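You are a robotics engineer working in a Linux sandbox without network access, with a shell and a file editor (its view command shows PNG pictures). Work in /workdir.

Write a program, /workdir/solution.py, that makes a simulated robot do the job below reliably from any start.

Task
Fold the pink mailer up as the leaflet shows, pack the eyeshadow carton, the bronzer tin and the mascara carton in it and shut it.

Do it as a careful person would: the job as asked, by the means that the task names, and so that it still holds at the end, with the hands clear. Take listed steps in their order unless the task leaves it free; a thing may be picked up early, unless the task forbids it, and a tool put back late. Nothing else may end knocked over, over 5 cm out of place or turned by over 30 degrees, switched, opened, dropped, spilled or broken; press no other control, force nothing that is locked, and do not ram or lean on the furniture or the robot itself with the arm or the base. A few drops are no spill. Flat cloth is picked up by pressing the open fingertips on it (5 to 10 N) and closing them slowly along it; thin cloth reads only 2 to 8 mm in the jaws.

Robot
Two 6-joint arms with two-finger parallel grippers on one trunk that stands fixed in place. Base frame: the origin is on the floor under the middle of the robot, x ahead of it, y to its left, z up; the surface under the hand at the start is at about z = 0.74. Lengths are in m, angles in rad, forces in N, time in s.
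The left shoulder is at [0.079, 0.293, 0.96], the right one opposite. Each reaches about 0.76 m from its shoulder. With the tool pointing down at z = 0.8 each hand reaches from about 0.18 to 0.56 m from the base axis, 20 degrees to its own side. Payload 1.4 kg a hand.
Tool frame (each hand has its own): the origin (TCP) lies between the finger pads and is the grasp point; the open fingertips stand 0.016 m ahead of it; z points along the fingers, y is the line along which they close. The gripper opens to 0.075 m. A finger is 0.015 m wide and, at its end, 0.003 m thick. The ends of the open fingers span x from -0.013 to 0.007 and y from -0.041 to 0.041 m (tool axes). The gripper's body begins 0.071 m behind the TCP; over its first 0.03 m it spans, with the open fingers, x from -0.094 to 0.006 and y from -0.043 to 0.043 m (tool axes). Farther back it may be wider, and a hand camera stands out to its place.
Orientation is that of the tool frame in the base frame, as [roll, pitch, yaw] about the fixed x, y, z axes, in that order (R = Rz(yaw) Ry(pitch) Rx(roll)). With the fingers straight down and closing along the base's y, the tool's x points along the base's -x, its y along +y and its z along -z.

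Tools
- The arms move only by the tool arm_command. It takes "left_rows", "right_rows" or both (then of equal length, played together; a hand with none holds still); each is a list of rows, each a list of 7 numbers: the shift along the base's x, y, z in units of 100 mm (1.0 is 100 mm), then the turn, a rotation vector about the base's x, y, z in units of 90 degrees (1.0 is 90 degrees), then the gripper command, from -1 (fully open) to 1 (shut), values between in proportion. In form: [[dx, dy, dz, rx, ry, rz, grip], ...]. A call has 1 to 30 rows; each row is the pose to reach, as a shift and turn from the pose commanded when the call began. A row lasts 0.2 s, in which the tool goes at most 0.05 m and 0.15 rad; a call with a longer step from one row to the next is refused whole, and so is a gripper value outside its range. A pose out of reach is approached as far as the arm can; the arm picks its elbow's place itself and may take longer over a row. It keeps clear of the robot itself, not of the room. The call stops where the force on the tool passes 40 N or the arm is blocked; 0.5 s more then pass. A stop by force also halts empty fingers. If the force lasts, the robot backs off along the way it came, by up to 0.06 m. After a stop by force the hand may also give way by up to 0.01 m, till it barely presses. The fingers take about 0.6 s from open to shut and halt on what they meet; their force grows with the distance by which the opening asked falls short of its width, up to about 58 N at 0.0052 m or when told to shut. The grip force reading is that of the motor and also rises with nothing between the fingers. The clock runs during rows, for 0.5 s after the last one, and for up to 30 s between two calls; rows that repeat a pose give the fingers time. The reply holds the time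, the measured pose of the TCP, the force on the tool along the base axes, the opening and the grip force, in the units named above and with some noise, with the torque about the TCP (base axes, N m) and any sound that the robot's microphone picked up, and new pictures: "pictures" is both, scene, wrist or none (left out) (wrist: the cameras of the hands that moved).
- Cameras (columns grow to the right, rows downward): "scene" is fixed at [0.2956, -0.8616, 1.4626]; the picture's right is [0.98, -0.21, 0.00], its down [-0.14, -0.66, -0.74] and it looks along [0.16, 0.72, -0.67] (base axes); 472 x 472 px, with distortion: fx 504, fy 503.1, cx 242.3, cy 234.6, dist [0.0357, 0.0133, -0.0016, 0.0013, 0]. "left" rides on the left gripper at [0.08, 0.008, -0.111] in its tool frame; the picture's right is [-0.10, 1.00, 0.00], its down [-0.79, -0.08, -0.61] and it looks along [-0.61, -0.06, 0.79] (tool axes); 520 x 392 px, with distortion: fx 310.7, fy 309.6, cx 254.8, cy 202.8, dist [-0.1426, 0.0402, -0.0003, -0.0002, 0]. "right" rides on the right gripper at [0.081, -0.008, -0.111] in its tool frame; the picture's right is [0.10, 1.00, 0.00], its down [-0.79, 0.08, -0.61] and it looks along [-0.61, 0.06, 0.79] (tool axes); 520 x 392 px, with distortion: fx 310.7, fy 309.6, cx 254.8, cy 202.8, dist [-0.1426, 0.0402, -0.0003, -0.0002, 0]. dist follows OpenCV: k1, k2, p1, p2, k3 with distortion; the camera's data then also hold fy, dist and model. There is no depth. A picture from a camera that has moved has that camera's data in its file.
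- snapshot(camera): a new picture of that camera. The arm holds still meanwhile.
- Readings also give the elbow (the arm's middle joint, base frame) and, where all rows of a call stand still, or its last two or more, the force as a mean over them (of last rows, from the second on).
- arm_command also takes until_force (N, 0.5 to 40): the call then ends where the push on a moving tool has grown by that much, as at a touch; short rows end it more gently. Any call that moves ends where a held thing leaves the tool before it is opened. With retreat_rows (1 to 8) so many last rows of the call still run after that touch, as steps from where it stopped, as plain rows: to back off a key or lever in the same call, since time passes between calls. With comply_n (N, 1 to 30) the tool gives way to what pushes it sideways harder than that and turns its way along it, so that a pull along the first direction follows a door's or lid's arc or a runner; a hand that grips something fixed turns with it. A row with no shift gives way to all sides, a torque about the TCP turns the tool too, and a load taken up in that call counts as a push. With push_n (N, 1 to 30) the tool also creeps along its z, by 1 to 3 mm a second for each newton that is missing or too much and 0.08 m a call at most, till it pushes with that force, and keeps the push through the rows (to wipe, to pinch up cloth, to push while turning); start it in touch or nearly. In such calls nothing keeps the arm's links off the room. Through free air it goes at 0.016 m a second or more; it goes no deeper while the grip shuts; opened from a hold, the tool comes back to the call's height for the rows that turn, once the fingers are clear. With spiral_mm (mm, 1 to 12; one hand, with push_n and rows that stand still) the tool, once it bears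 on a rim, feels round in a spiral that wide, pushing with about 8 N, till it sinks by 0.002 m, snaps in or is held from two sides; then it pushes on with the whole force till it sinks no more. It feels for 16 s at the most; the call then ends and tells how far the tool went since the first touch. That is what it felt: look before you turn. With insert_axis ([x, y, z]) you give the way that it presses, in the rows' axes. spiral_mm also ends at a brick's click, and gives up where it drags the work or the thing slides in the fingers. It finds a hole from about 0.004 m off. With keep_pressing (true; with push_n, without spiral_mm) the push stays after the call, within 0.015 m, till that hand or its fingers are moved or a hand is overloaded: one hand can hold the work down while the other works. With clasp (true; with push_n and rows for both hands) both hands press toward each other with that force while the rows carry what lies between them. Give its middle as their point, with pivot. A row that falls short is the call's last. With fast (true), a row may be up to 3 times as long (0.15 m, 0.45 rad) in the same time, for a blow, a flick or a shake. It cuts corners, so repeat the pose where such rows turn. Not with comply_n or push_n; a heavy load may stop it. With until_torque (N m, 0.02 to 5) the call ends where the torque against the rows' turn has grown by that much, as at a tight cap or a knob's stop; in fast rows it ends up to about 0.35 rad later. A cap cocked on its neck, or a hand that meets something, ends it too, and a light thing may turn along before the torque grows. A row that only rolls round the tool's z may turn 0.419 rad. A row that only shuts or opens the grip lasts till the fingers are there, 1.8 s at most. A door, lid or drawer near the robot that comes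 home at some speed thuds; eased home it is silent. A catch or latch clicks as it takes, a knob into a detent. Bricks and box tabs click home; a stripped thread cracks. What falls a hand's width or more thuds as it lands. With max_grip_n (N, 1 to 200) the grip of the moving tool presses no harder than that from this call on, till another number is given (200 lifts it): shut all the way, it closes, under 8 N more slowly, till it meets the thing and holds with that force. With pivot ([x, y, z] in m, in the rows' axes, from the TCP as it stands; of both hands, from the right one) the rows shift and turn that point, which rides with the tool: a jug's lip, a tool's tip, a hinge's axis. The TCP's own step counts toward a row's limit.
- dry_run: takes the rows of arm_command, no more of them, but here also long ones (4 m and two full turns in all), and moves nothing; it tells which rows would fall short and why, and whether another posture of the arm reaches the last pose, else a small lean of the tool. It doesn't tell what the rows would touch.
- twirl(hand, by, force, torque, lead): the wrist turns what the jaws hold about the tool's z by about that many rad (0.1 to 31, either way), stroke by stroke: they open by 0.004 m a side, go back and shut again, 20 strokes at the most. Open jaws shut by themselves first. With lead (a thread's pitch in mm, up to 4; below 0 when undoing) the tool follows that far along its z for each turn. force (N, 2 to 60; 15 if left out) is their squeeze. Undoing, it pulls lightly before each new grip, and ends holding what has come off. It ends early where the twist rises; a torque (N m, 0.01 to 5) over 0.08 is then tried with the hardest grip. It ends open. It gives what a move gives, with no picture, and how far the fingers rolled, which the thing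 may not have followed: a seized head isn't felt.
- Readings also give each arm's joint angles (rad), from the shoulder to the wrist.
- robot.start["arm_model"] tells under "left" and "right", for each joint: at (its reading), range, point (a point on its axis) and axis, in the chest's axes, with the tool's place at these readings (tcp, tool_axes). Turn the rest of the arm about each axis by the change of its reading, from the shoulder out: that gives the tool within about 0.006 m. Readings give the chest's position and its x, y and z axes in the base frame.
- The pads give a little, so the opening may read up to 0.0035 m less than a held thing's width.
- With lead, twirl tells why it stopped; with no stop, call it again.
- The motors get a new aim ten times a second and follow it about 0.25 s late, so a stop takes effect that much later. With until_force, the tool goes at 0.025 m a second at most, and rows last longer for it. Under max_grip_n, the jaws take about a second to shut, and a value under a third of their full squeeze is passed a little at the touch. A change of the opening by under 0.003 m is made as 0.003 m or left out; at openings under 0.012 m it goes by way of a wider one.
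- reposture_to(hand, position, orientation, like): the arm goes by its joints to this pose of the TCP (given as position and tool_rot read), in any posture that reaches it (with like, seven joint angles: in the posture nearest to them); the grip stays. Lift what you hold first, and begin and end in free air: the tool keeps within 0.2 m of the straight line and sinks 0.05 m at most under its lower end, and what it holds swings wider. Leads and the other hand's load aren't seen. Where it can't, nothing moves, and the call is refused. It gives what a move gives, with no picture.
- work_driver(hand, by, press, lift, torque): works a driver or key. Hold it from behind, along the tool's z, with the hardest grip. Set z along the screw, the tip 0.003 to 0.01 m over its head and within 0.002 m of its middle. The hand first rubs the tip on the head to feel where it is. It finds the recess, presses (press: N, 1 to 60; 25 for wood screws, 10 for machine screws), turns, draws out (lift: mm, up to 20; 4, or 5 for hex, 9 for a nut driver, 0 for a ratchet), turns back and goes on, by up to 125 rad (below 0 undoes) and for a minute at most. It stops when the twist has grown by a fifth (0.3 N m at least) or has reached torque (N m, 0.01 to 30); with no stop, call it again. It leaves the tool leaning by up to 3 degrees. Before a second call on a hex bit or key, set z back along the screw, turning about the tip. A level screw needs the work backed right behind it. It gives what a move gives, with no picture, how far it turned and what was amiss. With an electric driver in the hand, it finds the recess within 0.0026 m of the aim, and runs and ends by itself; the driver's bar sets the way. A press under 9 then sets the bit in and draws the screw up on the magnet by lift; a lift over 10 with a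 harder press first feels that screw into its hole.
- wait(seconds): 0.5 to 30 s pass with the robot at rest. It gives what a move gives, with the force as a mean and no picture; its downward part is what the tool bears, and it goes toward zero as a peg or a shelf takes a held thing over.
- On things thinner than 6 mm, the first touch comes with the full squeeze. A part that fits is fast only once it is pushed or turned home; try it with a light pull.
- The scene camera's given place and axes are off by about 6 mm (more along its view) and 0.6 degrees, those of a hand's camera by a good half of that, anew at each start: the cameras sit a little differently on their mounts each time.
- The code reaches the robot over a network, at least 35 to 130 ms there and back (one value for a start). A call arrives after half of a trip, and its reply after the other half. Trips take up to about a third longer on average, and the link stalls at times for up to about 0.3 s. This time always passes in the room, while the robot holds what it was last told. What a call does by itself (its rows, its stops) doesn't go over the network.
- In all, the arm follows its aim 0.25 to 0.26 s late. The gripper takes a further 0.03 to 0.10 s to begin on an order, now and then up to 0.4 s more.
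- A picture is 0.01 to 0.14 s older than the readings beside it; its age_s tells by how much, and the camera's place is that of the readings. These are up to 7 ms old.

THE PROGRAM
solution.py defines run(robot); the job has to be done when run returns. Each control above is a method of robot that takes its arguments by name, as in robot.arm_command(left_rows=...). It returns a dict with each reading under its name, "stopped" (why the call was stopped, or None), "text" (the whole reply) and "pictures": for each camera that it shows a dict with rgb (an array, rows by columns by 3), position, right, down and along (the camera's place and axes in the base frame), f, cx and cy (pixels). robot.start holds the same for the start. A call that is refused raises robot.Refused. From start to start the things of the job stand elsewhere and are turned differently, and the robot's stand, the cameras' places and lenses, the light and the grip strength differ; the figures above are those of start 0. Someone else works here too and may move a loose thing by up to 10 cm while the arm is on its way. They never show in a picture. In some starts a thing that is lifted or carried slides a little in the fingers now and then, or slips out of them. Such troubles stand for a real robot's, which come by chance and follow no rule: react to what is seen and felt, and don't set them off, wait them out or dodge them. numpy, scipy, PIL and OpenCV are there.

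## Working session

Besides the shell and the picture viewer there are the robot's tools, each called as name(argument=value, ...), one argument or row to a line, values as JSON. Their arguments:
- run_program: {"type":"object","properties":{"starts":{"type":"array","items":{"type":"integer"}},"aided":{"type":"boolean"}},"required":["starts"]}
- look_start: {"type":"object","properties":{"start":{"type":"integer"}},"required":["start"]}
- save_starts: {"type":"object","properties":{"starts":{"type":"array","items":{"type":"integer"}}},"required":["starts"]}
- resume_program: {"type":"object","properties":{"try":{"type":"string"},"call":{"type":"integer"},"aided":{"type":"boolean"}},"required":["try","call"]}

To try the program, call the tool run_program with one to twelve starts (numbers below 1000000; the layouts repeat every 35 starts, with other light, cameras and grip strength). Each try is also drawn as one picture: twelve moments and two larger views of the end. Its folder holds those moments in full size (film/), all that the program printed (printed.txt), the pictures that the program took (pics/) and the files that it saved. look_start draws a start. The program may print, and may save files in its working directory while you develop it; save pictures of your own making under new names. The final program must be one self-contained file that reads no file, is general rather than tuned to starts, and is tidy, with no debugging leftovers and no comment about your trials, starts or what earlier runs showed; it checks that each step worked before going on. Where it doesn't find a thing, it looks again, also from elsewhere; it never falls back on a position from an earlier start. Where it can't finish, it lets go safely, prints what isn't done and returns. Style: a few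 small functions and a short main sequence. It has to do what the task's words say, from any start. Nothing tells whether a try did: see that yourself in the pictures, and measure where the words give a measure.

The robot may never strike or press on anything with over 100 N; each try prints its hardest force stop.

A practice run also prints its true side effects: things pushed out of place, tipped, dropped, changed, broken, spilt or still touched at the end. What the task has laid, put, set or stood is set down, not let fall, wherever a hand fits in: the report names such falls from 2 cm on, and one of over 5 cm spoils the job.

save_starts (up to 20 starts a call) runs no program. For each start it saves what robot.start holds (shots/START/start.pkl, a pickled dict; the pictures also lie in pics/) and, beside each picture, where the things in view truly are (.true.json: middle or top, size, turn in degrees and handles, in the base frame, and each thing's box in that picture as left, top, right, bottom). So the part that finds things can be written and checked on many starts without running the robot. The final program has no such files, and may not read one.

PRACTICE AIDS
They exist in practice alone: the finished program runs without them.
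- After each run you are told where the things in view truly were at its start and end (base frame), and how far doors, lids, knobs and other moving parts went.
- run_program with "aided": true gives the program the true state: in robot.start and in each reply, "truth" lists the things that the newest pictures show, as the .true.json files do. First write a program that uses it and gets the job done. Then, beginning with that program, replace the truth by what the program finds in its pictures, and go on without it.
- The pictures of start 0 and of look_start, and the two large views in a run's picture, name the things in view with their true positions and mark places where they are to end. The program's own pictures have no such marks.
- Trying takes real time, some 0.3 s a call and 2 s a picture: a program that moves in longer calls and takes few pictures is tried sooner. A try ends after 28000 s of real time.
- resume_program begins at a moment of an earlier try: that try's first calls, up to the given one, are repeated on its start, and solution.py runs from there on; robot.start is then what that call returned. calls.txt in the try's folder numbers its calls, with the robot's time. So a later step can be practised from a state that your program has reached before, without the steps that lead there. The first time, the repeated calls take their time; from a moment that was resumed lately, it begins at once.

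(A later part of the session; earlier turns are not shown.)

run_program(
  starts=[0,17,15,10,4,31],
  aided=true,
)

```text
start 0: the program ran to its end; ended at 768 s after 335 calls; force stops 0; side effects: none; picture: runs/068_start0/film.png
truly, at the start (base frame, m): pink mailer middle [0.478, -0.037, 0.741], turned -151.0 degrees; eyeshadow carton middle [0.379, 0.263, 0.748], turned 55.0 degrees; pink mailer inside top [0.479, -0.041, 0.743], turned -151.0 degrees; bronzer tin middle [0.537, 0.27, 0.748], turned 6.0 degrees; mascara carton middle [0.432, -0.478, 0.749], turned 160.0 degrees; pink mailer right inner wall middle [0.294, -0.141, 0.741], turned to -0.0 degrees (shut 90.0, open 0.0); pink mailer right wall top middle [0.327, -0.122, 0.741], turned to -0.0 degrees (shut 90.0, open 0.0); pink mailer right outer wall middle [0.361, -0.103, 0.741], turned to -0.0 degrees (shut 90.0, open 0.0); pink mailer front wall middle [0.432, 0.043, 0.741], turned to 0.0 degrees (shut 90.0, open 0.0); pink mailer right back ear middle [0.418, -0.175, 0.741], turned to 0.0 degrees (shut 90.0, open 0.0); pink mailer right front ear middle [0.328, -0.017, 0.741], turned to -0.0 degrees (shut 90.0, open 0.0); pink mailer left front ear middle [0.538, 0.101, 0.741], turned to -0.0 degrees (shut 90.0, open 0.0); pink mailer right lid wing middle [0.468, -0.252, 0.741], turned to 0.0 degrees (shut 90.0, open 0.0); pink mailer back wall middle [0.523, -0.117, 0.741], turned to -0.0 degrees (shut 90.0, open 0.0); pink mailer left outer wall middle [0.594, 0.029, 0.741], turned to -0.0 degrees (shut 90.0, open 0.0); pink mailer lid middle [0.567, -0.196, 0.741], turned to -0.0 degrees (shut 90.0, open 0.0)
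truly, at the end (base frame, m): pink mailer middle [0.38, 0.009, 0.741], turned -89.0 degrees; eyeshadow carton middle [0.364, 0.387, 0.748], turned 1.0 degrees; pink mailer inside top [0.384, 0.009, 0.743], turned -89.0 degrees; bronzer tin middle [0.537, 0.27, 0.748], turned 6.0 degrees; mascara carton middle [0.432, -0.478, 0.749], turned 160.0 degrees; pink mailer right lid wing middle [0.436, -0.103, 0.867], turned to 0.1 degrees (shut 90.0, open 0.0); pink mailer left lid wing middle [0.431, 0.123, 0.867], turned to 1.4 degrees (shut 90.0, open 0.0); pink mailer tuck flap middle [0.431, 0.01, 0.954], turned to -0.2 degrees (shut 90.0, open 0.0); pink mailer right inner wall middle [0.385, -0.202, 0.742], turned to 0.1 degrees (shut 90.0, open 0.0); pink mailer right front ear middle [0.348, -0.092, 0.777], turned to 78.1 degrees (shut 90.0, open 0.0); pink mailer left inner wall middle [0.375, 0.22, 0.742], turned to 0.1 degrees (shut 90.0, open 0.0); pink mailer left front ear middle [0.345, 0.104, 0.777], turned to 87.3 degrees (shut 90.0, open 0.0); pink mailer right wall top middle [0.384, -0.164, 0.742], turned to -0.1 degrees (shut 90.0, open 0.0); pink mailer left wall top middle [0.376, 0.182, 0.742], turned to -0.1 degrees (shut 90.0, open 0.0); pink mailer right back ear middle [0.413, -0.085, 0.775], turned to 92.1 degrees (shut 90.0, open 0.0); pink mailer right outer wall middle [0.383, -0.125, 0.742], turned to 0.0 degrees (shut 90.0, open 0.0)
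truly, parts that move: pink mailer right inner wall turns from 90 (shut) to 0 (open) degrees: -0 at the start, -0 to 0.1 on the way, 0.1 at the end; pink mailer right wall top turns from 90 (shut) to 0 (open) degrees: -0 at the start, -0.1 to -0 on the way, -0.1 at the end; pink mailer right outer wall turns from 90 (shut) to 0 (open) degrees: -0 at the start, -0.2 to 0.2 on the way, 0 at the end; pink mailer front wall turns from 90 (shut) to 0 (open) degrees: 0 at the start, 0 to 150.7 on the way, 86.8 at the end; pink mailer right back ear turns from 90 (shut) to 0 (open) degrees: 0 at the start, -38.5 to 155.1 on the way, 92.1 at the end; pink mailer right front ear turns from 90 (shut) to 0 (open) degrees: -0 at the start, -42.4 to 158.6 on the way, 78.1 at the end; pink mailer left front ear turns from 90 (shut) to 0 (open) degrees: -0 at the start, -42.4 to 157.2 on the way, 87.3 at the end; pink mailer right lid wing turns from 90 (shut) to 0 (open) degrees: 0 at the start, 0 to 0.1 on the way, 0.1 at the end
[s0 call 53 t=72]
[s1 call 78 t=125]
[s2 call 146 t=310]
[s3 call 183 t=416]
[s4 call 257 t=641]
260 TROUBLE left hand out of reach, approached as far as the arm can: row 19 (row 19: the arm would meet the other
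274 TROUBLE left hand out of reach, approached as far as the arm can: row 19 (row 19: the arm would meet the other
288 TROUBLE left hand out of reach, approached as far as the arm can: row 19 (row 19: the arm would meet the other
302 TROUBLE left hand out of reach, approached as far as the arm can: row 19 (row 19: the arm would meet the other
316 TROUBLE left hand out of reach, approached as far as the arm can: row 19 (row 19: the arm would meet the other
FAILED the outer side walls left hand out of reach, approached as far as the arm can: row 19 (row 19: the arm would meet the other arm; short by 0.018 m and 0.052 rad)

start 17: the program ran to its end; ended at 1216 s after 486 calls; force stops 0; side effects: none; picture: runs/068_start17/film.png
truly, at the start (base frame, m): pink mailer middle [0.4, -0.043, 0.741], turned -40.0 degrees; eyeshadow carton middle [0.323, 0.347, 0.748], turned -128.0 degrees; pink mailer inside top [0.403, -0.04, 0.743], turned -40.0 degrees; bronzer tin middle [0.489, 0.441, 0.748], turned 24.0 degrees; mascara carton middle [0.379, -0.386, 0.749], turned 5.0 degrees; pink mailer front wall middle [0.342, -0.114, 0.741], turned to 0.0 degrees (shut 90.0, open 0.0); pink mailer left lid wing middle [0.429, 0.169, 0.741], turned to 0.0 degrees (shut 90.0, open 0.0); pink mailer left front ear middle [0.25, -0.036, 0.741], turned to -0.0 degrees (shut 90.0, open 0.0); pink mailer left back ear middle [0.366, 0.103, 0.741], turned to 0.0 degrees (shut 90.0, open 0.0); pink mailer left outer wall middle [0.297, 0.043, 0.741], turned to -0.0 degrees (shut 90.0, open 0.0); pink mailer left wall top middle [0.267, 0.067, 0.741], turned to 0.0 degrees (shut 90.0, open 0.0); pink mailer left inner wall middle [0.238, 0.092, 0.741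], turned to 0.0 degrees (shut 90.0, open 0.0); pink mailer right front ear middle [0.435, -0.189, 0.741], turned to -0.0 degrees (shut 90.0, open 0.0); pink mailer back wall middle [0.459, 0.028, 0.741], turned to -0.0 degrees (shut 90.0, open 0.0); pink mailer lid middle [0.517, 0.097, 0.741], turned to -0.0 degrees (shut 90.0, open 0.0); pink mailer right outer wall middle [0.503, -0.129, 0.741], turned to -0.0 degrees (shut 90.0, open 0.0)
truly, at the end (base frame, m): pink mailer middle [0.373, -0.008, 0.741], turned -89.0 degrees; pink mailer right wall top middle [0.375, -0.103, 0.812], turned to 90.7 degrees (shut 90.0, open 0.0); pink mailer left wall top middle [0.371, 0.087, 0.813], turned to 88.9 degrees (shut 90.0, open 0.0); pink mailer left outer wall middle [0.371, 0.09, 0.777], turned to 89.6 degrees (shut 90.0, open 0.0); pink mailer right outer wall middle [0.375, -0.107, 0.777], turned to 89.6 degrees (shut 90.0, open 0.0); pink mailer left lid wing middle [0.373, 0.079, 0.784], turned to 89.2 degrees (shut 90.0, open 0.0); pink mailer right lid wing middle [0.377, -0.094, 0.784], turned to 91.6 degrees (shut 90.0, open 0.0); pink mailer left inner wall middle [0.371, 0.083, 0.778], turned to 90.5 degrees (shut 90.0, open 0.0); pink mailer right inner wall middle [0.375, -0.099, 0.777], turned to 88.8 degrees (shut 90.0, open 0.0); pink mailer lid middle [0.373, -0.008, 0.81], turned to 91.3 degrees (shut 90.0, open 0.0); pink mailer front wall middle [0.316, -0.009, 0.777], turned to 89.3 degrees (shut 90.0, open 0.0); pink mailer back wall middle [0.429, -0.007, 0.777], turned to 91.1 degrees (shut 90.0, open 0.0)
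truly, parts that move: pink mailer front wall turns from 90 (shut) to 0 (open) degrees: 0 at the start, 0 to 149.9 on the way, 89.3 at the end; pink mailer left lid wing turns from 90 (shut) to 0 (open) degrees: 0 at the start, 0 to 151.2 on the way, 89.2 at the end; pink mailer left front ear turns from 90 (shut) to 0 (open) degrees: -0 at the start, -39.2 to 157.8 on the way, 89.5 at the end; pink mailer left back ear turns from 90 (shut) to 0 (open) degrees: 0 at the start, -42.8 to 156.4 on the way, 89.5 at the end; pink mailer left outer wall turns from 90 (shut) to 0 (open) degrees: -0 at the start, -0.3 to 90.4 on the way, 89.6 at the end; pink mailer left wall top turns from 90 (shut) to 0 (open) degrees: 0 at the start, -0.3 to 89.3 on the way, 88.9 at the end; pink mailer left inner wall turns from 90 (shut) to 0 (open) degrees: 0 at the start, -0.1 to 105.1 on the way, 90.5 at the end; pink mailer right front ear turns from 90 (shut) to 0 (open) degrees: -0 at the start, -39.2 to 161.2 on the way, 89.5 at the end
[s0 call 52 t=74]
[s1 call 60 t=92]
[s2 call 136 t=303]
[s3 call 163 t=390]
[s4 call 237 t=622]
263 TROUBLE right hand out of reach, approached as far as the arm can: row 4 (row 4: the arm would meet the other 
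[s5 call 294 t=739]
[s6 call 339 t=856]
[s7 call 374 t=928]
[s8 call 396 t=973]
[s9 call 418 t=1017]
[s10 call 474 t=1173]
[s11 call 486 t=1215]
DONE

start 15: the program ran to its end; ended at 323 s after 194 calls; force stops 0; side effects: none; picture: runs/068_start15/film.png
truly, at the start (base frame, m): pink mailer middle [0.317, -0.014, 0.741], turned -154.0 degrees; eyeshadow carton middle [0.249, 0.218, 0.748], turned -65.0 degrees; pink mailer inside top [0.319, -0.018, 0.743], turned -154.0 degrees; bronzer tin middle [0.459, 0.25, 0.748], turned 127.0 degrees; mascara carton middle [0.346, -0.503, 0.749], turned -103.0 degrees; pink mailer front wall middle [0.277, 0.068, 0.741], turned to 0.0 degrees (shut 90.0, open 0.0); pink mailer left front ear middle [0.386, 0.119, 0.741], turned to -0.0 degrees (shut 90.0, open 0.0); pink mailer right back ear middle [0.248, -0.148, 0.741], turned to 0.0 degrees (shut 90.0, open 0.0); pink mailer right lid wing middle [0.294, -0.228, 0.741], turned to 0.0 degrees (shut 90.0, open 0.0); pink mailer back wall middle [0.357, -0.097, 0.741], turned to -0.0 degrees (shut 90.0, open 0.0); pink mailer lid middle [0.396, -0.179, 0.741], turned to -0.0 degrees (shut 90.0, open 0.0); pink mailer left outer wall middle [0.438, 0.044, 0.741], turned to -0.0 degrees (shut 90.0, open 0.0); pink mailer right outer wall middle [0.196, -0.072, 0.741], turned to -0.0 degrees (shut 90.0, open 0.0); pink mailer right front ear middle [0.169, 0.015, 0.741], turned to -0.0 degrees (shut 90.0, open 0.0); pink mailer left wall top middle [0.473, 0.061, 0.741], turned to 0.0 degrees (shut 90.0, open 0.0); pink mailer right wall top middle [0.161, -0.089, 0.741], turned to -0.0 degrees (shut 90.0, open 0.0)
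truly, at the end (base frame, m): pink mailer middle [0.317, -0.014, 0.741], turned -154.0 degrees; eyeshadow carton middle [0.299, 0.381, 0.748], turned -70.0 degrees; pink mailer inside top [0.319, -0.018, 0.743], turned -154.0 degrees; bronzer tin middle [0.296, 0.557, 0.748], turned -179.0 degrees; mascara carton middle [0.346, -0.503, 0.749], turned -103.0 degrees; pink mailer right lid wing middle [0.294, -0.228, 0.741], turned to 0.0 degrees (shut 90.0, open 0.0); pink mailer right back ear middle [0.248, -0.148, 0.741], turned to 0.0 degrees (shut 90.0, open 0.0); pink mailer lid middle [0.396, -0.179, 0.741], turned to -0.0 degrees (shut 90.0, open 0.0); pink mailer tuck flap middle [0.434, -0.257, 0.741], turned to -0.0 degrees (shut 90.0, open 0.0); pink mailer left front ear middle [0.386, 0.119, 0.741], turned to -0.0 degrees (shut 90.0, open 0.0); pink mailer back wall middle [0.357, -0.097, 0.741], turned to -0.0 degrees (shut 90.0, open 0.0); pink mailer front wall middle [0.277, 0.068, 0.741], turned to 0.0 degrees (shut 90.0, open 0.0); pink mailer right outer wall middle [0.196, -0.072, 0.741], turned to -0.0 degrees (shut 90.0, open 0.0); pink mailer right wall top middle [0.161, -0.089, 0.741], turned to -0.0 degrees (shut 90.0, open 0.0); pink mailer right inner wall middle [0.127, -0.106, 0.741], turned to -0.0 degrees (shut 90.0, open 0.0); red t-shirt middle [0.494, 0.474, 0.78], its own corners (two of the hem, then the upper outer ends) [[0.508, 0.368, 0.742], [0.482, 0.477, 0.742], [0.632, 0.385, 0.751], [0.431, 0.401, 0.741]], the middle of its top edge [0.537, 0.575, 0.745], 13% lying open
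truly, parts that move: pink mailer front wall turns from 90 (shut) to 0 (open) degrees: 0 at the start, 0 to 0 on the way, 0 at the end; pink mailer left front ear turns from 90 (shut) to 0 (open) degrees: -0 at the start, -0 to -0 on the way, -0 at the end; pink mailer right back ear turns from 90 (shut) to 0 (open) degrees: 0 at the start, 0 to 0 on the way, 0 at the end; pink mailer right lid wing turns from 90 (shut) to 0 (open) degrees: 0 at the start, 0 to 0 on the way, 0 at the end; pink mailer back wall turns from 90 (shut) to 0 (open) degrees: -0 at the start, -0 to -0 on the way, -0 at the end; pink mailer lid turns from 90 (shut) to 0 (open) degrees: -0 at the start, -0 to -0 on the way, -0 at the end; pink mailer left outer wall turns from 90 (shut) to 0 (open) degrees: -0 at the start, -0 to -0 on the way, -0 at the end; pink mailer right outer wall turns from 90 (shut) to 0 (open) degrees: -0 at the start, -0 to -0 on the way, -0 at the end
[s0 call 53 t=78]
[s1 call 106 t=186]
110 TROUBLE right hand out of reach, approached as far as the arm can: row 9 (row 9: the arm would meet the robot'
126 TROUBLE right hand out of reach, approached as far as the arm can: row 9 (row 9: the arm would meet the robot'
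142 TROUBLE right hand out of reach, approached as far as the arm can: row 9 (row 9: the arm would meet the robot'
158 TROUBLE right hand out of reach, approached as far as the arm can: row 9 (row 9: the arm would meet the robot'
174 TROUBLE right hand out of reach, approached as far as the arm can: row 9 (row 9: the arm would meet the robot'
FAILED the front wall right hand out of reach, approached as far as the arm can: row 9 (row 9: the arm would meet the robot's body; short by 0.005 m and 0.035 rad)

start 10: the program ran to its end; ended at 507 s after 291 calls; force stops 0; side effects: none; picture: runs/068_start10/film.png
truly, at the start (base frame, m): pink mailer middle [0.299, -0.03, 0.741], turned -59.0 degrees; eyeshadow carton middle [0.251, 0.263, 0.748], turned -176.0 degrees; pink mailer inside top [0.302, -0.028, 0.743], turned -59.0 degrees; bronzer tin middle [0.416, 0.258, 0.748], turned -20.0 degrees; mascara carton middle [0.306, -0.363, 0.749], turned 117.0 degrees; pink mailer left lid wing middle [0.398, 0.16, 0.741], turned to 0.0 degrees (shut 90.0, open 0.0); pink mailer right outer wall middle [0.367, -0.145, 0.741], turned to -0.0 degrees (shut 90.0, open 0.0); pink mailer right front ear middle [0.282, -0.179, 0.741], turned to -0.0 degrees (shut 90.0, open 0.0); pink mailer left back ear middle [0.315, 0.12, 0.741], turned to 0.0 degrees (shut 90.0, open 0.0); pink mailer right wall top middle [0.386, -0.179, 0.741], turned to 0.0 degrees (shut 90.0, open 0.0); pink mailer front wall middle [0.22, -0.077, 0.741], turned to 0.0 degrees (shut 90.0, open 0.0); pink mailer right back ear middle [0.438, -0.087, 0.741], turned to 0.0 degrees (shut 90.0, open 0.0); pink mailer right inner wall middle [0.406, -0.212, 0.741], turned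 to 0.0 degrees (shut 90.0, open 0.0); pink mailer left outer wall middle [0.23, 0.085, 0.741], turned to -0.0 degrees (shut 90.0, open 0.0); pink mailer left wall top middle [0.211, 0.119, 0.741], turned to 0.0 degrees (shut 90.0, open 0.0); pink mailer back wall middle [0.378, 0.017, 0.741], turned to -0.0 degrees (shut 90.0, open 0.0)
truly, at the end (base frame, m): pink mailer middle [0.328, 0.005, 0.742], turned -119.0 degrees; eyeshadow carton middle [0.302, 0.376, 0.748], turned -150.0 degrees; pink mailer inside top [0.332, 0.003, 0.743], turned -119.0 degrees; bronzer tin middle [0.546, 0.307, 0.748], turned 3.0 degrees; mascara carton middle [0.306, -0.363, 0.749], turned 117.0 degrees; pink mailer left front ear middle [0.309, 0.154, 0.745], turned to 0.0 degrees (shut 90.0, open 0.0); pink mailer right inner wall middle [0.225, -0.179, 0.742], turned to 0.0 degrees (shut 90.0, open 0.0); pink mailer right wall top middle [0.244, -0.146, 0.742], turned to -0.0 degrees (shut 90.0, open 0.0); pink mailer right back ear middle [0.348, -0.145, 0.742], turned to 0.5 degrees (shut 90.0, open 0.0); pink mailer left inner wall middle [0.432, 0.189, 0.742], turned to 0.0 degrees (shut 90.0, open 0.0); pink mailer right outer wall middle [0.263, -0.112, 0.742], turned to 0.0 degrees (shut 90.0, open 0.0); pink mailer left wall top middle [0.413, 0.155, 0.742], turned to 0.1 degrees (shut 90.0, open 0.0); pink mailer right lid wing middle [0.432, -0.184, 0.742], turned to 0.0 degrees (shut 90.0, open 0.0); pink mailer left outer wall middle [0.394, 0.121, 0.742], turned to 0.0 degrees (shut 90.0, open 0.0); pink mailer front wall middle [0.249, 0.05, 0.745], turned to 5.4 degrees (shut 90.0, open 0.0); pink mailer right front ear middle [0.191, -0.056, 0.745], turned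 to 0.2 degrees (shut 90.0, open 0.0)
truly, parts that move: pink mailer left lid wing turns from 90 (shut) to 0 (open) degrees: 0 at the start, 0 to 0 on the way, 0 at the end; pink mailer right outer wall turns from 90 (shut) to 0 (open) degrees: -0 at the start, -0 to 0.1 on the way, 0 at the end; pink mailer right front ear turns from 90 (shut) to 0 (open) degrees: -0 at the start, -0 to 0.3 on the way, 0.2 at the end; pink mailer left back ear turns from 90 (shut) to 0 (open) degrees: 0 at the start, 0 to 0 on the way, 0 at the end; pink mailer right wall top turns from 90 (shut) to 0 (open) degrees: 0 at the start, 0 to 0 on the way, -0 at the end; pink mailer front wall turns from 90 (shut) to 0 (open) degrees: 0 at the start, 0 to 5.8 on the way, 5.4 at the end; pink mailer right back ear turns from 90 (shut) to 0 (open) degrees: 0 at the start, 0 to 0.5 on the way, 0.5 at the end; pink mailer right inner wall turns from 90 (shut) to 0 (open) degrees: 0 at the start, 0 to 0 on the way, 0 at the end
[s0 call 53 t=72]
[s1 call 149 t=253]
199 TROUBLE right hand out of reach, approached as far as the arm can: row 8 (row 8: the arm would meet the robot'
217 TROUBLE right hand out of reach, approached as far as the arm can: row 5 (row 5: the arm would meet the robot'
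233 TROUBLE right hand out of reach, approached as far as the arm can: row 7 (row 7: the arm would meet the robot'
249 TROUBLE right hand out of reach, approached as far as the arm can: row 5 (row 5: the arm would meet the robot'
265 TROUBLE right hand out of reach, approached as far as the arm can: row 8 (row 8: the arm would meet the robot'
FAILED the front wall right hand out of reach, approached as far as the arm can: row 8 (row 8: the arm would meet the robot's body; short by 0.007 m and 0.0 rad)

start 4: the program ran to its end; ended at 835 s after 363 calls; force stops 0; side effects: none; picture: runs/068_start4/film.png
truly, at the start (base frame, m): pink mailer middle [0.365, 0.172, 0.741], turned -123.0 degrees; eyeshadow carton middle [0.357, 0.506, 0.748], turned 74.0 degrees; pink mailer inside top [0.368, 0.169, 0.743], turned -123.0 degrees; bronzer tin middle [0.507, 0.459, 0.748], turned 153.0 degrees; mascara carton middle [0.415, -0.259, 0.749], turned 117.0 degrees; pink mailer right inner wall middle [0.25, -0.006, 0.741], turned to 0.0 degrees (shut 90.0, open 0.0); pink mailer right wall top middle [0.271, 0.026, 0.741], turned to 0.0 degrees (shut 90.0, open 0.0); pink mailer right outer wall middle [0.292, 0.059, 0.741], turned to -0.0 degrees (shut 90.0, open 0.0); pink mailer right back ear middle [0.376, 0.021, 0.741], turned to 0.0 degrees (shut 90.0, open 0.0); pink mailer left front ear middle [0.353, 0.322, 0.741], turned to -0.0 degrees (shut 90.0, open 0.0); pink mailer right front ear middle [0.223, 0.12, 0.741], turned to -0.0 degrees (shut 90.0, open 0.0); pink mailer front wall middle [0.287, 0.221, 0.741], turned to 0.0 degrees (shut 90.0, open 0.0); pink mailer left outer wall middle [0.437, 0.284, 0.741], turned to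 -0.0 degrees (shut 90.0, open 0.0); pink mailer left wall top middle [0.458, 0.317, 0.741], turned to 0.0 degrees (shut 90.0, open 0.0); pink mailer right lid wing middle [0.456, -0.022, 0.741], turned to 0.0 degrees (shut 90.0, open 0.0); pink mailer left inner wall middle [0.479, 0.349, 0.741], turned to 0.0 degrees (shut 90.0, open 0.0)
truly, at the end (base frame, m): pink mailer middle [0.411, 0.014, 0.741], turned -89.0 degrees; eyeshadow carton middle [0.357, 0.506, 0.748], turned 74.0 degrees; pink mailer inside top [0.415, 0.014, 0.743], turned -89.0 degrees; bronzer tin middle [0.507, 0.459, 0.748], turned 153.0 degrees; mascara carton middle [0.412, -0.308, 0.749], turned -180.0 degrees; pink mailer left lid wing middle [0.478, 0.128, 0.866], turned to 1.3 degrees (shut 90.0, open 0.0); pink mailer right inner wall middle [0.415, -0.194, 0.768], turned to 1.2 degrees (shut 90.0, open 0.0); pink mailer left front ear middle [0.372, 0.11, 0.78], turned to 85.5 degrees (shut 90.0, open 0.0); pink mailer right lid wing middle [0.483, -0.098, 0.866], turned to 0.1 degrees (shut 90.0, open 0.0); pink mailer left inner wall middle [0.408, 0.225, 0.742], turned to 0.3 degrees (shut 90.0, open 0.0); pink mailer left wall top middle [0.408, 0.187, 0.742], turned to -0.0 degrees (shut 90.0, open 0.0); pink mailer right wall top middle [0.414, -0.157, 0.758], turned to 1.2 degrees (shut 90.0, open 0.0); pink mailer tuck flap middle [0.49, 0.015, 0.953], turned to -0.1 degrees (shut 90.0, open 0.0); pink mailer right front ear middle [0.375, -0.078, 0.78], turned to 97.8 degrees (shut 90.0, open 0.0); pink mailer left outer wall middle [0.409, 0.148, 0.742], turned to 0.3 degrees (shut 90.0, open 0.0); pink mailer left back ear middle [0.445, 0.108, 0.778], turned to 92.1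 degrees (shut 90.0, open 0.0)
truly, parts that move: pink mailer right inner wall turns from 90 (shut) to 0 (open) degrees: 0 at the start, 0 to 3.7 on the way, 1.2 at the end; pink mailer right wall top turns from 90 (shut) to 0 (open) degrees: 0 at the start, -0.1 to 4.2 on the way, 1.2 at the end; pink mailer right outer wall turns from 90 (shut) to 0 (open) degrees: -0 at the start, -0 to 13.2 on the way, 12.8 at the end; pink mailer right back ear turns from 90 (shut) to 0 (open) degrees: 0 at the start, -48 to 145 on the way, 85 at the end; pink mailer left front ear turns from 90 (shut) to 0 (open) degrees: -0 at the start, -40.6 to 161.6 on the way, 85.5 at the end; pink mailer right front ear turns from 90 (shut) to 0 (open) degrees: -0 at the start, -40.6 to 164.5 on the way, 97.8 at the end; pink mailer front wall turns from 90 (shut) to 0 (open) degrees: 0 at the start, 0 to 150.2 on the way, 79.5 at the end; pink mailer left outer wall turns from 90 (shut) to 0 (open) degrees: -0 at the start, -0.3 to 3 on the way, 0.3 at the end
[s0 call 53 t=77]
[s1 call 78 t=134]
[s2 call 155 t=346]
[s3 call 182 t=432]
[s4 call 256 t=663]
282 TROUBLE right hand out of reach, approached as far as the arm can: row 2 (row 2: the arm would meet the other 
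297 TROUBLE right hand out of reach, approached as far as the arm can: row 11 (row 11: the arm would meet the othe
312 TROUBLE right hand out of reach, approached as far as the arm can: row 10 (row 10: the arm would meet the othe
327 TROUBLE right hand out of reach, approached as far as the arm can: row 10 (row 10: the arm would meet the othe
343 TROUBLE right hand out of reach, approached as far as the arm can: row 1 (row 1: the arm would meet the other 
FAILED the outer side walls right hand out of reach, approached as far as the arm can: row 1 (row 1: the arm would meet the other arm; short by 0.023 m and 0.017 rad)

start 31: the program ran to its end; ended at 844 s after 364 calls; force stops 0; side effects: none; picture: runs/068_start31/film.png
truly, at the start (base frame, m): pink mailer middle [0.438, -0.15, 0.741], turned -103.0 degrees; eyeshadow carton middle [0.371, 0.277, 0.748], turned -73.0 degrees; pink mailer inside top [0.442, -0.151, 0.743], turned -103.0 degrees; bronzer tin middle [0.547, 0.261, 0.748], turned -26.0 degrees; mascara carton middle [0.435, -0.456, 0.749], turned -31.0 degrees; pink mailer right front ear middle [0.323, -0.246, 0.741], turned to -0.0 degrees (shut 90.0, open 0.0); pink mailer front wall middle [0.349, -0.129, 0.741], turned to 0.0 degrees (shut 90.0, open 0.0); pink mailer right outer wall middle [0.408, -0.28, 0.741], turned to -0.0 degrees (shut 90.0, open 0.0); pink mailer right wall top middle [0.399, -0.318, 0.741], turned to 0.0 degrees (shut 90.0, open 0.0); pink mailer left front ear middle [0.378, -0.012, 0.741], turned to -0.0 degrees (shut 90.0, open 0.0); pink mailer right inner wall middle [0.39, -0.355, 0.741], turned to 0.0 degrees (shut 90.0, open 0.0); pink mailer right back ear middle [0.499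, -0.287, 0.741], turned to 0.0 degrees (shut 90.0, open 0.0); pink mailer back wall middle [0.528, -0.171, 0.741], turned to -0.0 degrees (shut 90.0, open 0.0); pink mailer left outer wall middle [0.469, -0.019, 0.741], turned to -0.0 degrees (shut 90.0, open 0.0); pink mailer left wall top middle [0.478, 0.018, 0.741], turned to 0.0 degrees (shut 90.0, open 0.0); pink mailer left inner wall middle [0.487, 0.056, 0.741], turned to 0.0 degrees (shut 90.0, open 0.0)
truly, at the end (base frame, m): pink mailer middle [0.417, 0.019, 0.741], turned -89.0 degrees; eyeshadow carton middle [0.37, 0.382, 0.748], turned 1.0 degrees; pink mailer inside top [0.421, 0.019, 0.743], turned -89.0 degrees; bronzer tin middle [0.547, 0.261, 0.748], turned -26.0 degrees; mascara carton middle [0.435, -0.456, 0.749], turned -31.0 degrees; pink mailer left lid wing middle [0.488, 0.133, 0.866], turned to 1.3 degrees (shut 90.0, open 0.0); pink mailer left front ear middle [0.375, 0.116, 0.78], turned to 83.6 degrees (shut 90.0, open 0.0); pink mailer right inner wall middle [0.42, -0.189, 0.767], turned to 1.2 degrees (shut 90.0, open 0.0); pink mailer right lid wing middle [0.492, -0.093, 0.866], turned to 0.0 degrees (shut 90.0, open 0.0); pink mailer left inner wall middle [0.413, 0.23, 0.742], turned to 0.1 degrees (shut 90.0, open 0.0); pink mailer left wall top middle [0.414, 0.192, 0.742], turned to -0.1 degrees (shut 90.0, open 0.0); pink mailer right wall top middle [0.419, -0.152, 0.758], turned to 1.1 degrees (shut 90.0, open 0.0); pink mailer right front ear middle [0.378, -0.081, 0.78], turned to 80.7 degrees (shut 90.0, open 0.0); pink mailer tuck flap middle [0.502, 0.02, 0.952], turned to -0.2 degrees (shut 90.0, open 0.0); pink mailer left outer wall middle [0.414, 0.153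, 0.742], turned to 0.1 degrees (shut 90.0, open 0.0); pink mailer left back ear middle [0.451, 0.113, 0.779], turned to 92.2 degrees (shut 90.0, open 0.0)
truly, parts that move: pink mailer right front ear turns from 90 (shut) to 0 (open) degrees: -0 at the start, -51.8 to 161.6 on the way, 80.7 at the end; pink mailer front wall turns from 90 (shut) to 0 (open) degrees: 0 at the start, 0 to 153.3 on the way, 77.2 at the end; pink mailer right outer wall turns from 90 (shut) to 0 (open) degrees: -0 at the start, -0.1 to 13.2 on the way, 12.5 at the end; pink mailer right wall top turns from 90 (shut) to 0 (open) degrees: 0 at the start, -0.1 to 4.3 on the way, 1.1 at the end; pink mailer left front ear turns from 90 (shut) to 0 (open) degrees: -0 at the start, -51.8 to 160.6 on the way, 83.6 at the end; pink mailer right inner wall turns from 90 (shut) to 0 (open) degrees: 0 at the start, -0.2 to 3.9 on the way, 1.2 at the end; pink mailer right back ear turns from 90 (shut) to 0 (open) degrees: 0 at the start, -39.4 to 154.9 on the way, 91.9 at the end; pink mailer back wall turns from 90 (shut) to 0 (open) degrees: -0 at the start, -0.3 to 151.1 on the way, 81.8 at the end
[s0 call 53 t=77]
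[s1 call 78 t=133]
[s2 call 143 t=335]
[s3 call 170 t=422]
[s4 call 244 t=651]
248 TROUBLE left hand out of reach, approached as far as the arm can: row 1 (row 1: the arm would meet the other a
284 TROUBLE right hand out of reach, approached as far as the arm can: row 2 (row 2: the arm would meet the other 
299 TROUBLE right hand out of reach, approached as far as the arm can: row 10 (row 10: the arm would meet the othe
314 TROUBLE right hand out of reach, approached as far as the arm can: row 10 (row 10: the arm would meet the othe
329 TROUBLE right hand out of reach, approached as far as the arm can: row 10 (row 10: the arm would meet the othe
344 TROUBLE right hand out of reach, approached as far as the arm can: row 10 (row 10: the arm would meet the othe
FAILED the outer side walls right hand out of reach, approached as far as the arm can: row 10 (row 10: the arm would meet the other arm; short by 0.007 m and 0.017 rad)
```

```bash
cd /workdir; for s in 0 4 31 17; do echo "=== $s"; sed -n '/# the outer side/,/# the inner/p' runs/068_start$s/log.txt | cut -c1-230 | sed 's/out of reach, approached as far as the arm can: //' | head -14; done; sed -n 257,262p runs/068_start0/calls.txt | cut -c1-200
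```

```text
=== 0
# the outer side walls
260 TROUBLE left hand row 19 (row 19: the arm would meet the other arm; short by 0.02 m and 0.052 rad) BW=91 lid=2
271 == 374,-1,-90 err 1,2,-0.7 LFE:91/87 | 
274 TROUBLE left hand row 19 (row 19: the arm would meet the other arm; short by 0.008 m and 0.017 rad) 
285 == 374,-1,-90 err 1,2,-0.7 | 
288 TROUBLE left hand row 19 (row 19: the arm would meet the other arm; short by 0.016 m and 0.052 rad) 
299 == 374,-0,-90 err 1,2,-0.7 LFE:91/87 | 
302 TROUBLE left hand row 19 (row 19: the arm would meet the other arm; short by 0.016 m and 0.052 rad) 
313 == 373,-1,-90 err 1,2,-0.8 | 
316 TROUBLE left hand row 19 (row 19: the arm would meet the other arm; short by 0.018 m and 0.052 rad) 
327 == 374,-1,-90 err 1,2,-0.8 | 
FAILED left hand row 19 (row 19: the arm would meet the other arm; short by 0.018 m and 0.052 rad)
=== 4
# the outer side walls
259 pinched 10.3 l[ 22. -62.  43.] e[-3. -1. -4.] FW=83 lid=1
268 == 414,16,-89 err 0,4,0.3 lid:-5/1 ROW:1/4 | @415,13,2,-89,1 BW=85 FW=90 RIW=3 ROW=4 RWT=3 masc=412,-310,9,180,0
276 == 414,16,-89 err 1,3,-0.1 LBE:96/92 | @415,13,0,-89,0 RIW=1 ROW=13 RWT=1 masc=412,-308,9,-180,0
279 pinched 2.4 r[-24. -56.  43.] e[ 1. -0. -4.] 
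282 TROUBLE right hand row 2 (row 2: the arm would meet the other arm; short by 0.007 m and 0.052 rad) @412,14,7,-89,6 FW=79
294 == 409,15,-89 err -0,2,0.3 | @411,14,0,-89,0
297 TROUBLE right hand row 11 (row 11: the arm would meet the other arm; short by 0.011 m and 0.035 rad) 
309 == 410,16,-89 err 1,2,0.4 LBE:96/92 | 
312 TROUBLE right hand row 10 (row 10: the arm would meet the other arm; short by 0.004 m and 0.017 rad) 
324 == 410,15,-89 err 1,2,0.3 | 
327 TROUBLE right hand row 10 (row 10: the arm would meet the other arm; short by 0.005 m and 0.017 rad) 
339 == 411,15,-89 err 1,2,0.3 | 
343 TROUBLE right hand row 1 (row 1: the arm would meet the other arm; short by 0.023 m and 0.017 rad) 
=== 31
# the outer side walls
248 TROUBLE left hand row 1 (row 1: the arm would meet the other arm; short by 0.016 m and 0.017 rad) BW=91 lid=2
259 == 373,-1,-90 err -1,-0,-0.5 LFE:92/84 | 
262 pinched 2.5 l[ 23. -57.  44.] e[-2. -0. -3.] @381,1,0,-89,0
270 == 413,15,-89 err -0,0,-0.2 lid:-4/1 ROW:-1/3 LFE:93/84 | @421,18,1,-89,0 BW=82 FW=91 RIW=3 ROW=3 RWT=3
278 == 414,16,-89 err -1,-0,-0.1 LFE:92/84 | FW=87 RFE=81 ROW=13
281 pinched 2.5 r[-23. -58.  43.] e[ 2. -0. -4.] 
284 TROUBLE right hand row 2 (row 2: the arm would meet the other arm; short by 0.007 m and 0.052 rad) @417,19,6,-89,5 FW=77
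296 == 408,14,-89 err -1,-2,-0.4 LFE:89/84 | @417,19,0,-89,0
299 TROUBLE right hand row 10 (row 10: the arm would meet the other arm; short by 0.009 m and 0.035 rad) 
311 == 409,15,-89 err -1,-1,-0.2 LFE:89/84 LBE:96/92 | 
314 TROUBLE right hand row 10 (row 10: the arm would meet the other arm; short by 0.004 m and 0.017 rad) 
326 == 409,14,-89 err -0,-2,-0.3 LFE:89/84 | 
329 TROUBLE right hand row 10 (row 10: the arm would meet the other arm; short by 0.004 m and 0.017 rad) 
=== 17
# the outer side walls
240 pinched 10.5 l[ 22. -64.  44.] e[-3. -2. -3.] lid=2
249 == 418,7,-89 err 0,1,1.9 lid:-4/1 ROW:-0/5 RWT:-0/4 RIW:-0/4 LFE:93/86 | @421,-1,2,-91,1 BW=85 FW=89 RIW=4 ROW=5 RWT=4 masc=379,-383,9,3,0
257 == 416,6,-90 err -1,1,1.4 LBE:97/93 | @421,-1,0,-91,0 RIW=1 ROW=13 RWT=1
260 pinched 2.4 r[-25. -57.  41.] e[ 0. -1. -6.] @419,-1,0,-90,0
263 TROUBLE right hand row 4 (row 4: the arm would meet the other arm; short by 0.012 m and 0.087 rad) @415,0,14,-90,14 FW=65
275 == 408,8,-89 err -1,1,1.0 | @413,0,0,-90,0 BW=82 FW=77
278 pinched 2.4 r[-23. -68.  44.] e[ 2. -1. -2.] 
286 == 416,-5,-92 err -0,-2,-0.6 lid:-3/1 LOW:-2/4 | @420,-9,5,-91,2 FW=89 LIW=3 LOW=4 LWT=3
294 == 415,-4,-91 err -2,-1,0.5 | @420,-9,0,-91,0 LOW=13
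# the inner side walls
257 641.5 s snapshot
258 647.8 s arm_command
259 648.6 s reposture_to
260 649.4 s reposture_to
261 650.4 s arm_command
262 651.6 s arm_command
```

```bash
cd /workdir; for s in 0 4 31 17; do echo "=== $s"; sed -n '/# the front wall/,/# the back/p' runs/068_start$s/log.txt | cut -c1-200 | sed 's/out of reach, approached as far as the arm can: //' | grep -v "^IK" | head -22; done
```

```text
=== 0
# the front wall
82 dragged l[-156.  -69.    0.] e[-4. -6.  0.] r[158.  62.   1.] e[ 6. -1.  1.] @387,1,1,-120,0
87 == 381,-8,-121 err 1,2,-1.3 | 
90 dragged l[-154.  -65.    2.] e[-2. -2.  2.] r[156.  64.   0.] e[4. 1. 0.] @383,4,1,-118,0
95 == 379,-5,-119 err 3,2,-1.4 | 
102 down -6 r[ 24. -87.  -1.] e[ 2.  2. -2.] shut 73.2 r[ 24. -87.  -1.] e[ 2.  1. -2.] > w 49.6 r[ 24. -76.  16.] e[ 2.  6. -7.] @388,2,1,-118,0 FW=6
108 == 379,-8,-118 err 1,2,-1.2 | @385,1,1,-117,0
115 down -6 r[ 22. -86.  -0.] e[-0.  2. -2.] shut 73.8 r[ 22. -87.  -0.] e[-0.  1. -2.] > w 67.0 r[ 23. -82.  21.] e[ 1. -0. -2.] @389,0,0,-117,0 FW=39
121 == 383,-10,-118 err 1,2,-1.2 | FW=18
128 down -6 r[ 22. -83.  -1.] e[ 0.  2. -2.] shut 73.5 r[ 23. -84.  -1.] e[ 1.  1. -2.] > w 59.2 r[ 24. -80.  21.] e[ 2. -2. -2.] @392,-1,0,-117,0 FW=59
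134 == 386,-11,-118 err 1,2,-1.3 | FW=32
139 front l[-53. -18.  33.] e[ 2. -6.  5.] FW=145 LFE=-20 RFE=-20
146 == 387,-11,-118 err 2,2,-1.4 | FW=89
# the back wall
=== 4
# the front wall
82 dragged l[-154.  -62.    0.] e[-2.  1.  0.] r[153.  62.   2.] e[ 1. -1.  2.] @372,1,1,-118,0
87 == 370,3,-118 err -0,3,0.4 | 
97 down -15 r[ 23. -89.   2.] e[ 1. -0.  1.] shut 73.0 r[ 23. -88.   2.] e[1. 0. 1.] > w 44.2 r[ 22. -76.  17.] e[-1.  6. -6.] FW=8
103 == 357,17,-108 err -1,2,0.1 | @360,16,1,-108,0
106 dragged l[-153.  -59.    3.] e[-1.  4.  3.] r[150.  65.   2.] e[-2.  2.  2.] @376,1,1,-117,0
111 == 373,3,-117 err -1,2,0.2 | 
121 down -15 r[ 23. -88.   2.] e[ 1. -0.  1.] shut 72.1 r[ 23. -87.   2.] e[1. 1. 1.] > w 66.5 r[ 22. -83.  24.] e[ 0. -2.  1.] @378,0,0,-117,0 FW=42
127 == 375,2,-117 err -1,3,0.1 | FW=19
137 down -15 r[ 23. -82.   2.] e[1. 3. 1.] shut 74.1 r[ 23. -82.   2.] e[1. 3. 1.] > w 63.6 r[ 22. -78.  22.] e[-0.  0. -1.] @383,-1,0,-117,0 FW=54
143 == 380,-0,-117 err -1,2,-0.0 | FW=28
148 front l[-53. -15.  33.] e[ 2. -3.  4.] FW=145 LFE=-22 RFE=-22
155 == 382,-0,-117 err 1,1,-0.0 LFE:-16/-19 | FW=89 LFE=-19 RFE=-19
# the back wall
=== 31
# the front wall
82 dragged l[-158.  -67.    2.] e[-6. -4.  2.] r[158.  61.   2.] e[ 6. -2.  2.] @389,-2,1,-122,0
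87 == 383,-6,-122 err 1,-0,-0.6 | 
90 dragged l[-155.  -71.    1.] e[-3. -8.  1.] r[153.  62.   1.] e[ 1. -1.  1.] @381,3,1,-118,0
95 == 374,-0,-118 err 1,-0,0.2 | 
101 down -3 r[ 21. -90.   0.] e[-1. -1. -1.] shut 72.8 r[ 21. -89.   0.] e[-1. -0. -1.] > w 44.3 r[ 21. -76.  15.] e[-1.  5. -8.] @383,3,1,-118,0 FW=9
107 == 369,1,-118 err 1,-1,-0.2 | @376,5,1,-118,0
113 down -3 r[ 24. -87.   0.] e[ 2.  0. -1.] shut 72.5 r[ 24. -88.   1.] e[ 2. -0. -1.] > w 66.7 r[ 24. -83.  22.] e[ 2. -3. -1.] @379,4,0,-118,0 FW=43
119 == 372,-0,-118 err 0,-1,-0.2 | FW=22
125 down -3 r[ 24. -83.   0.] e[ 2.  0. -1.] shut 73.8 r[ 24. -83.   0.] e[ 2.  0. -1.] > w 61.4 r[ 23. -80.  21.] e[ 1. -3. -3.] @382,3,0,-118,0 FW=58
131 == 374,-1,-118 err 0,-1,-0.2 | FW=32
136 front l[-54. -17.  33.] e[ 1. -5.  5.] FW=145 LFE=-21 RFE=-21
143 == 376,-1,-118 err 1,-1,-0.4 | FW=90 LFE=-25 RFE=-25
# the back wall
=== 17
# the front wall
64 dragged l[-153.   71.    4.] e[-1.  8.  4.] r[154. -71.   0.] e[ 2. -8.  0.] @391,-17,1,-92,0
69 == 386,-10,-91 err -1,0,1.1 | 
72 dragged l[-153.  -62.    2.] e[-1.  1.  2.] r[153.  61.   0.] e[ 1. -2.  0.] @376,-5,1,-118,0
77 == 372,2,-118 err -1,0,1.3 | 
87 down -15 r[ 23. -84.   2.] e[1. 5. 0.] shut 72.1 r[ 23. -84.   1.] e[1. 4. 0.] > w 38.8 r[ 21. -74.  16.] e[-1.  7. -7.] @381,-6,1,-119,0 FW=6
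93 == 369,4,-119 err -1,-1,1.4 | @374,-2,1,-120,0
103 down -15 r[ 23. -85.   2.] e[1. 3. 0.] shut 72.4 r[ 23. -86.   1.] e[1. 3. 0.] > w 66.8 r[ 22. -82.  23.] e[ 0. -1.  1.] @378,-4,0,-119,0 FW=42
109 == 374,1,-119 err -1,-1,0.3 | FW=21
118 down -12 r[ 23. -82.   2.] e[1. 2. 0.] shut 73.1 r[ 23. -82.   2.] e[1. 2. 0.] > w 61.6 r[ 22. -80.  22.] e[ 0. -2. -0.] @383,-6,0,-120,0 FW=57
124 == 379,0,-119 err -1,-0,1.3 | FW=31
129 front l[-55. -18.  31.] e[-0. -6.  3.] FW=145 LFE=-20 RFE=-20
136 == 379,-0,-119 err -1,-1,1.2 LFE:-14/-19 | FW=89 LFE=-19 RFE=-19
# the back wall
```

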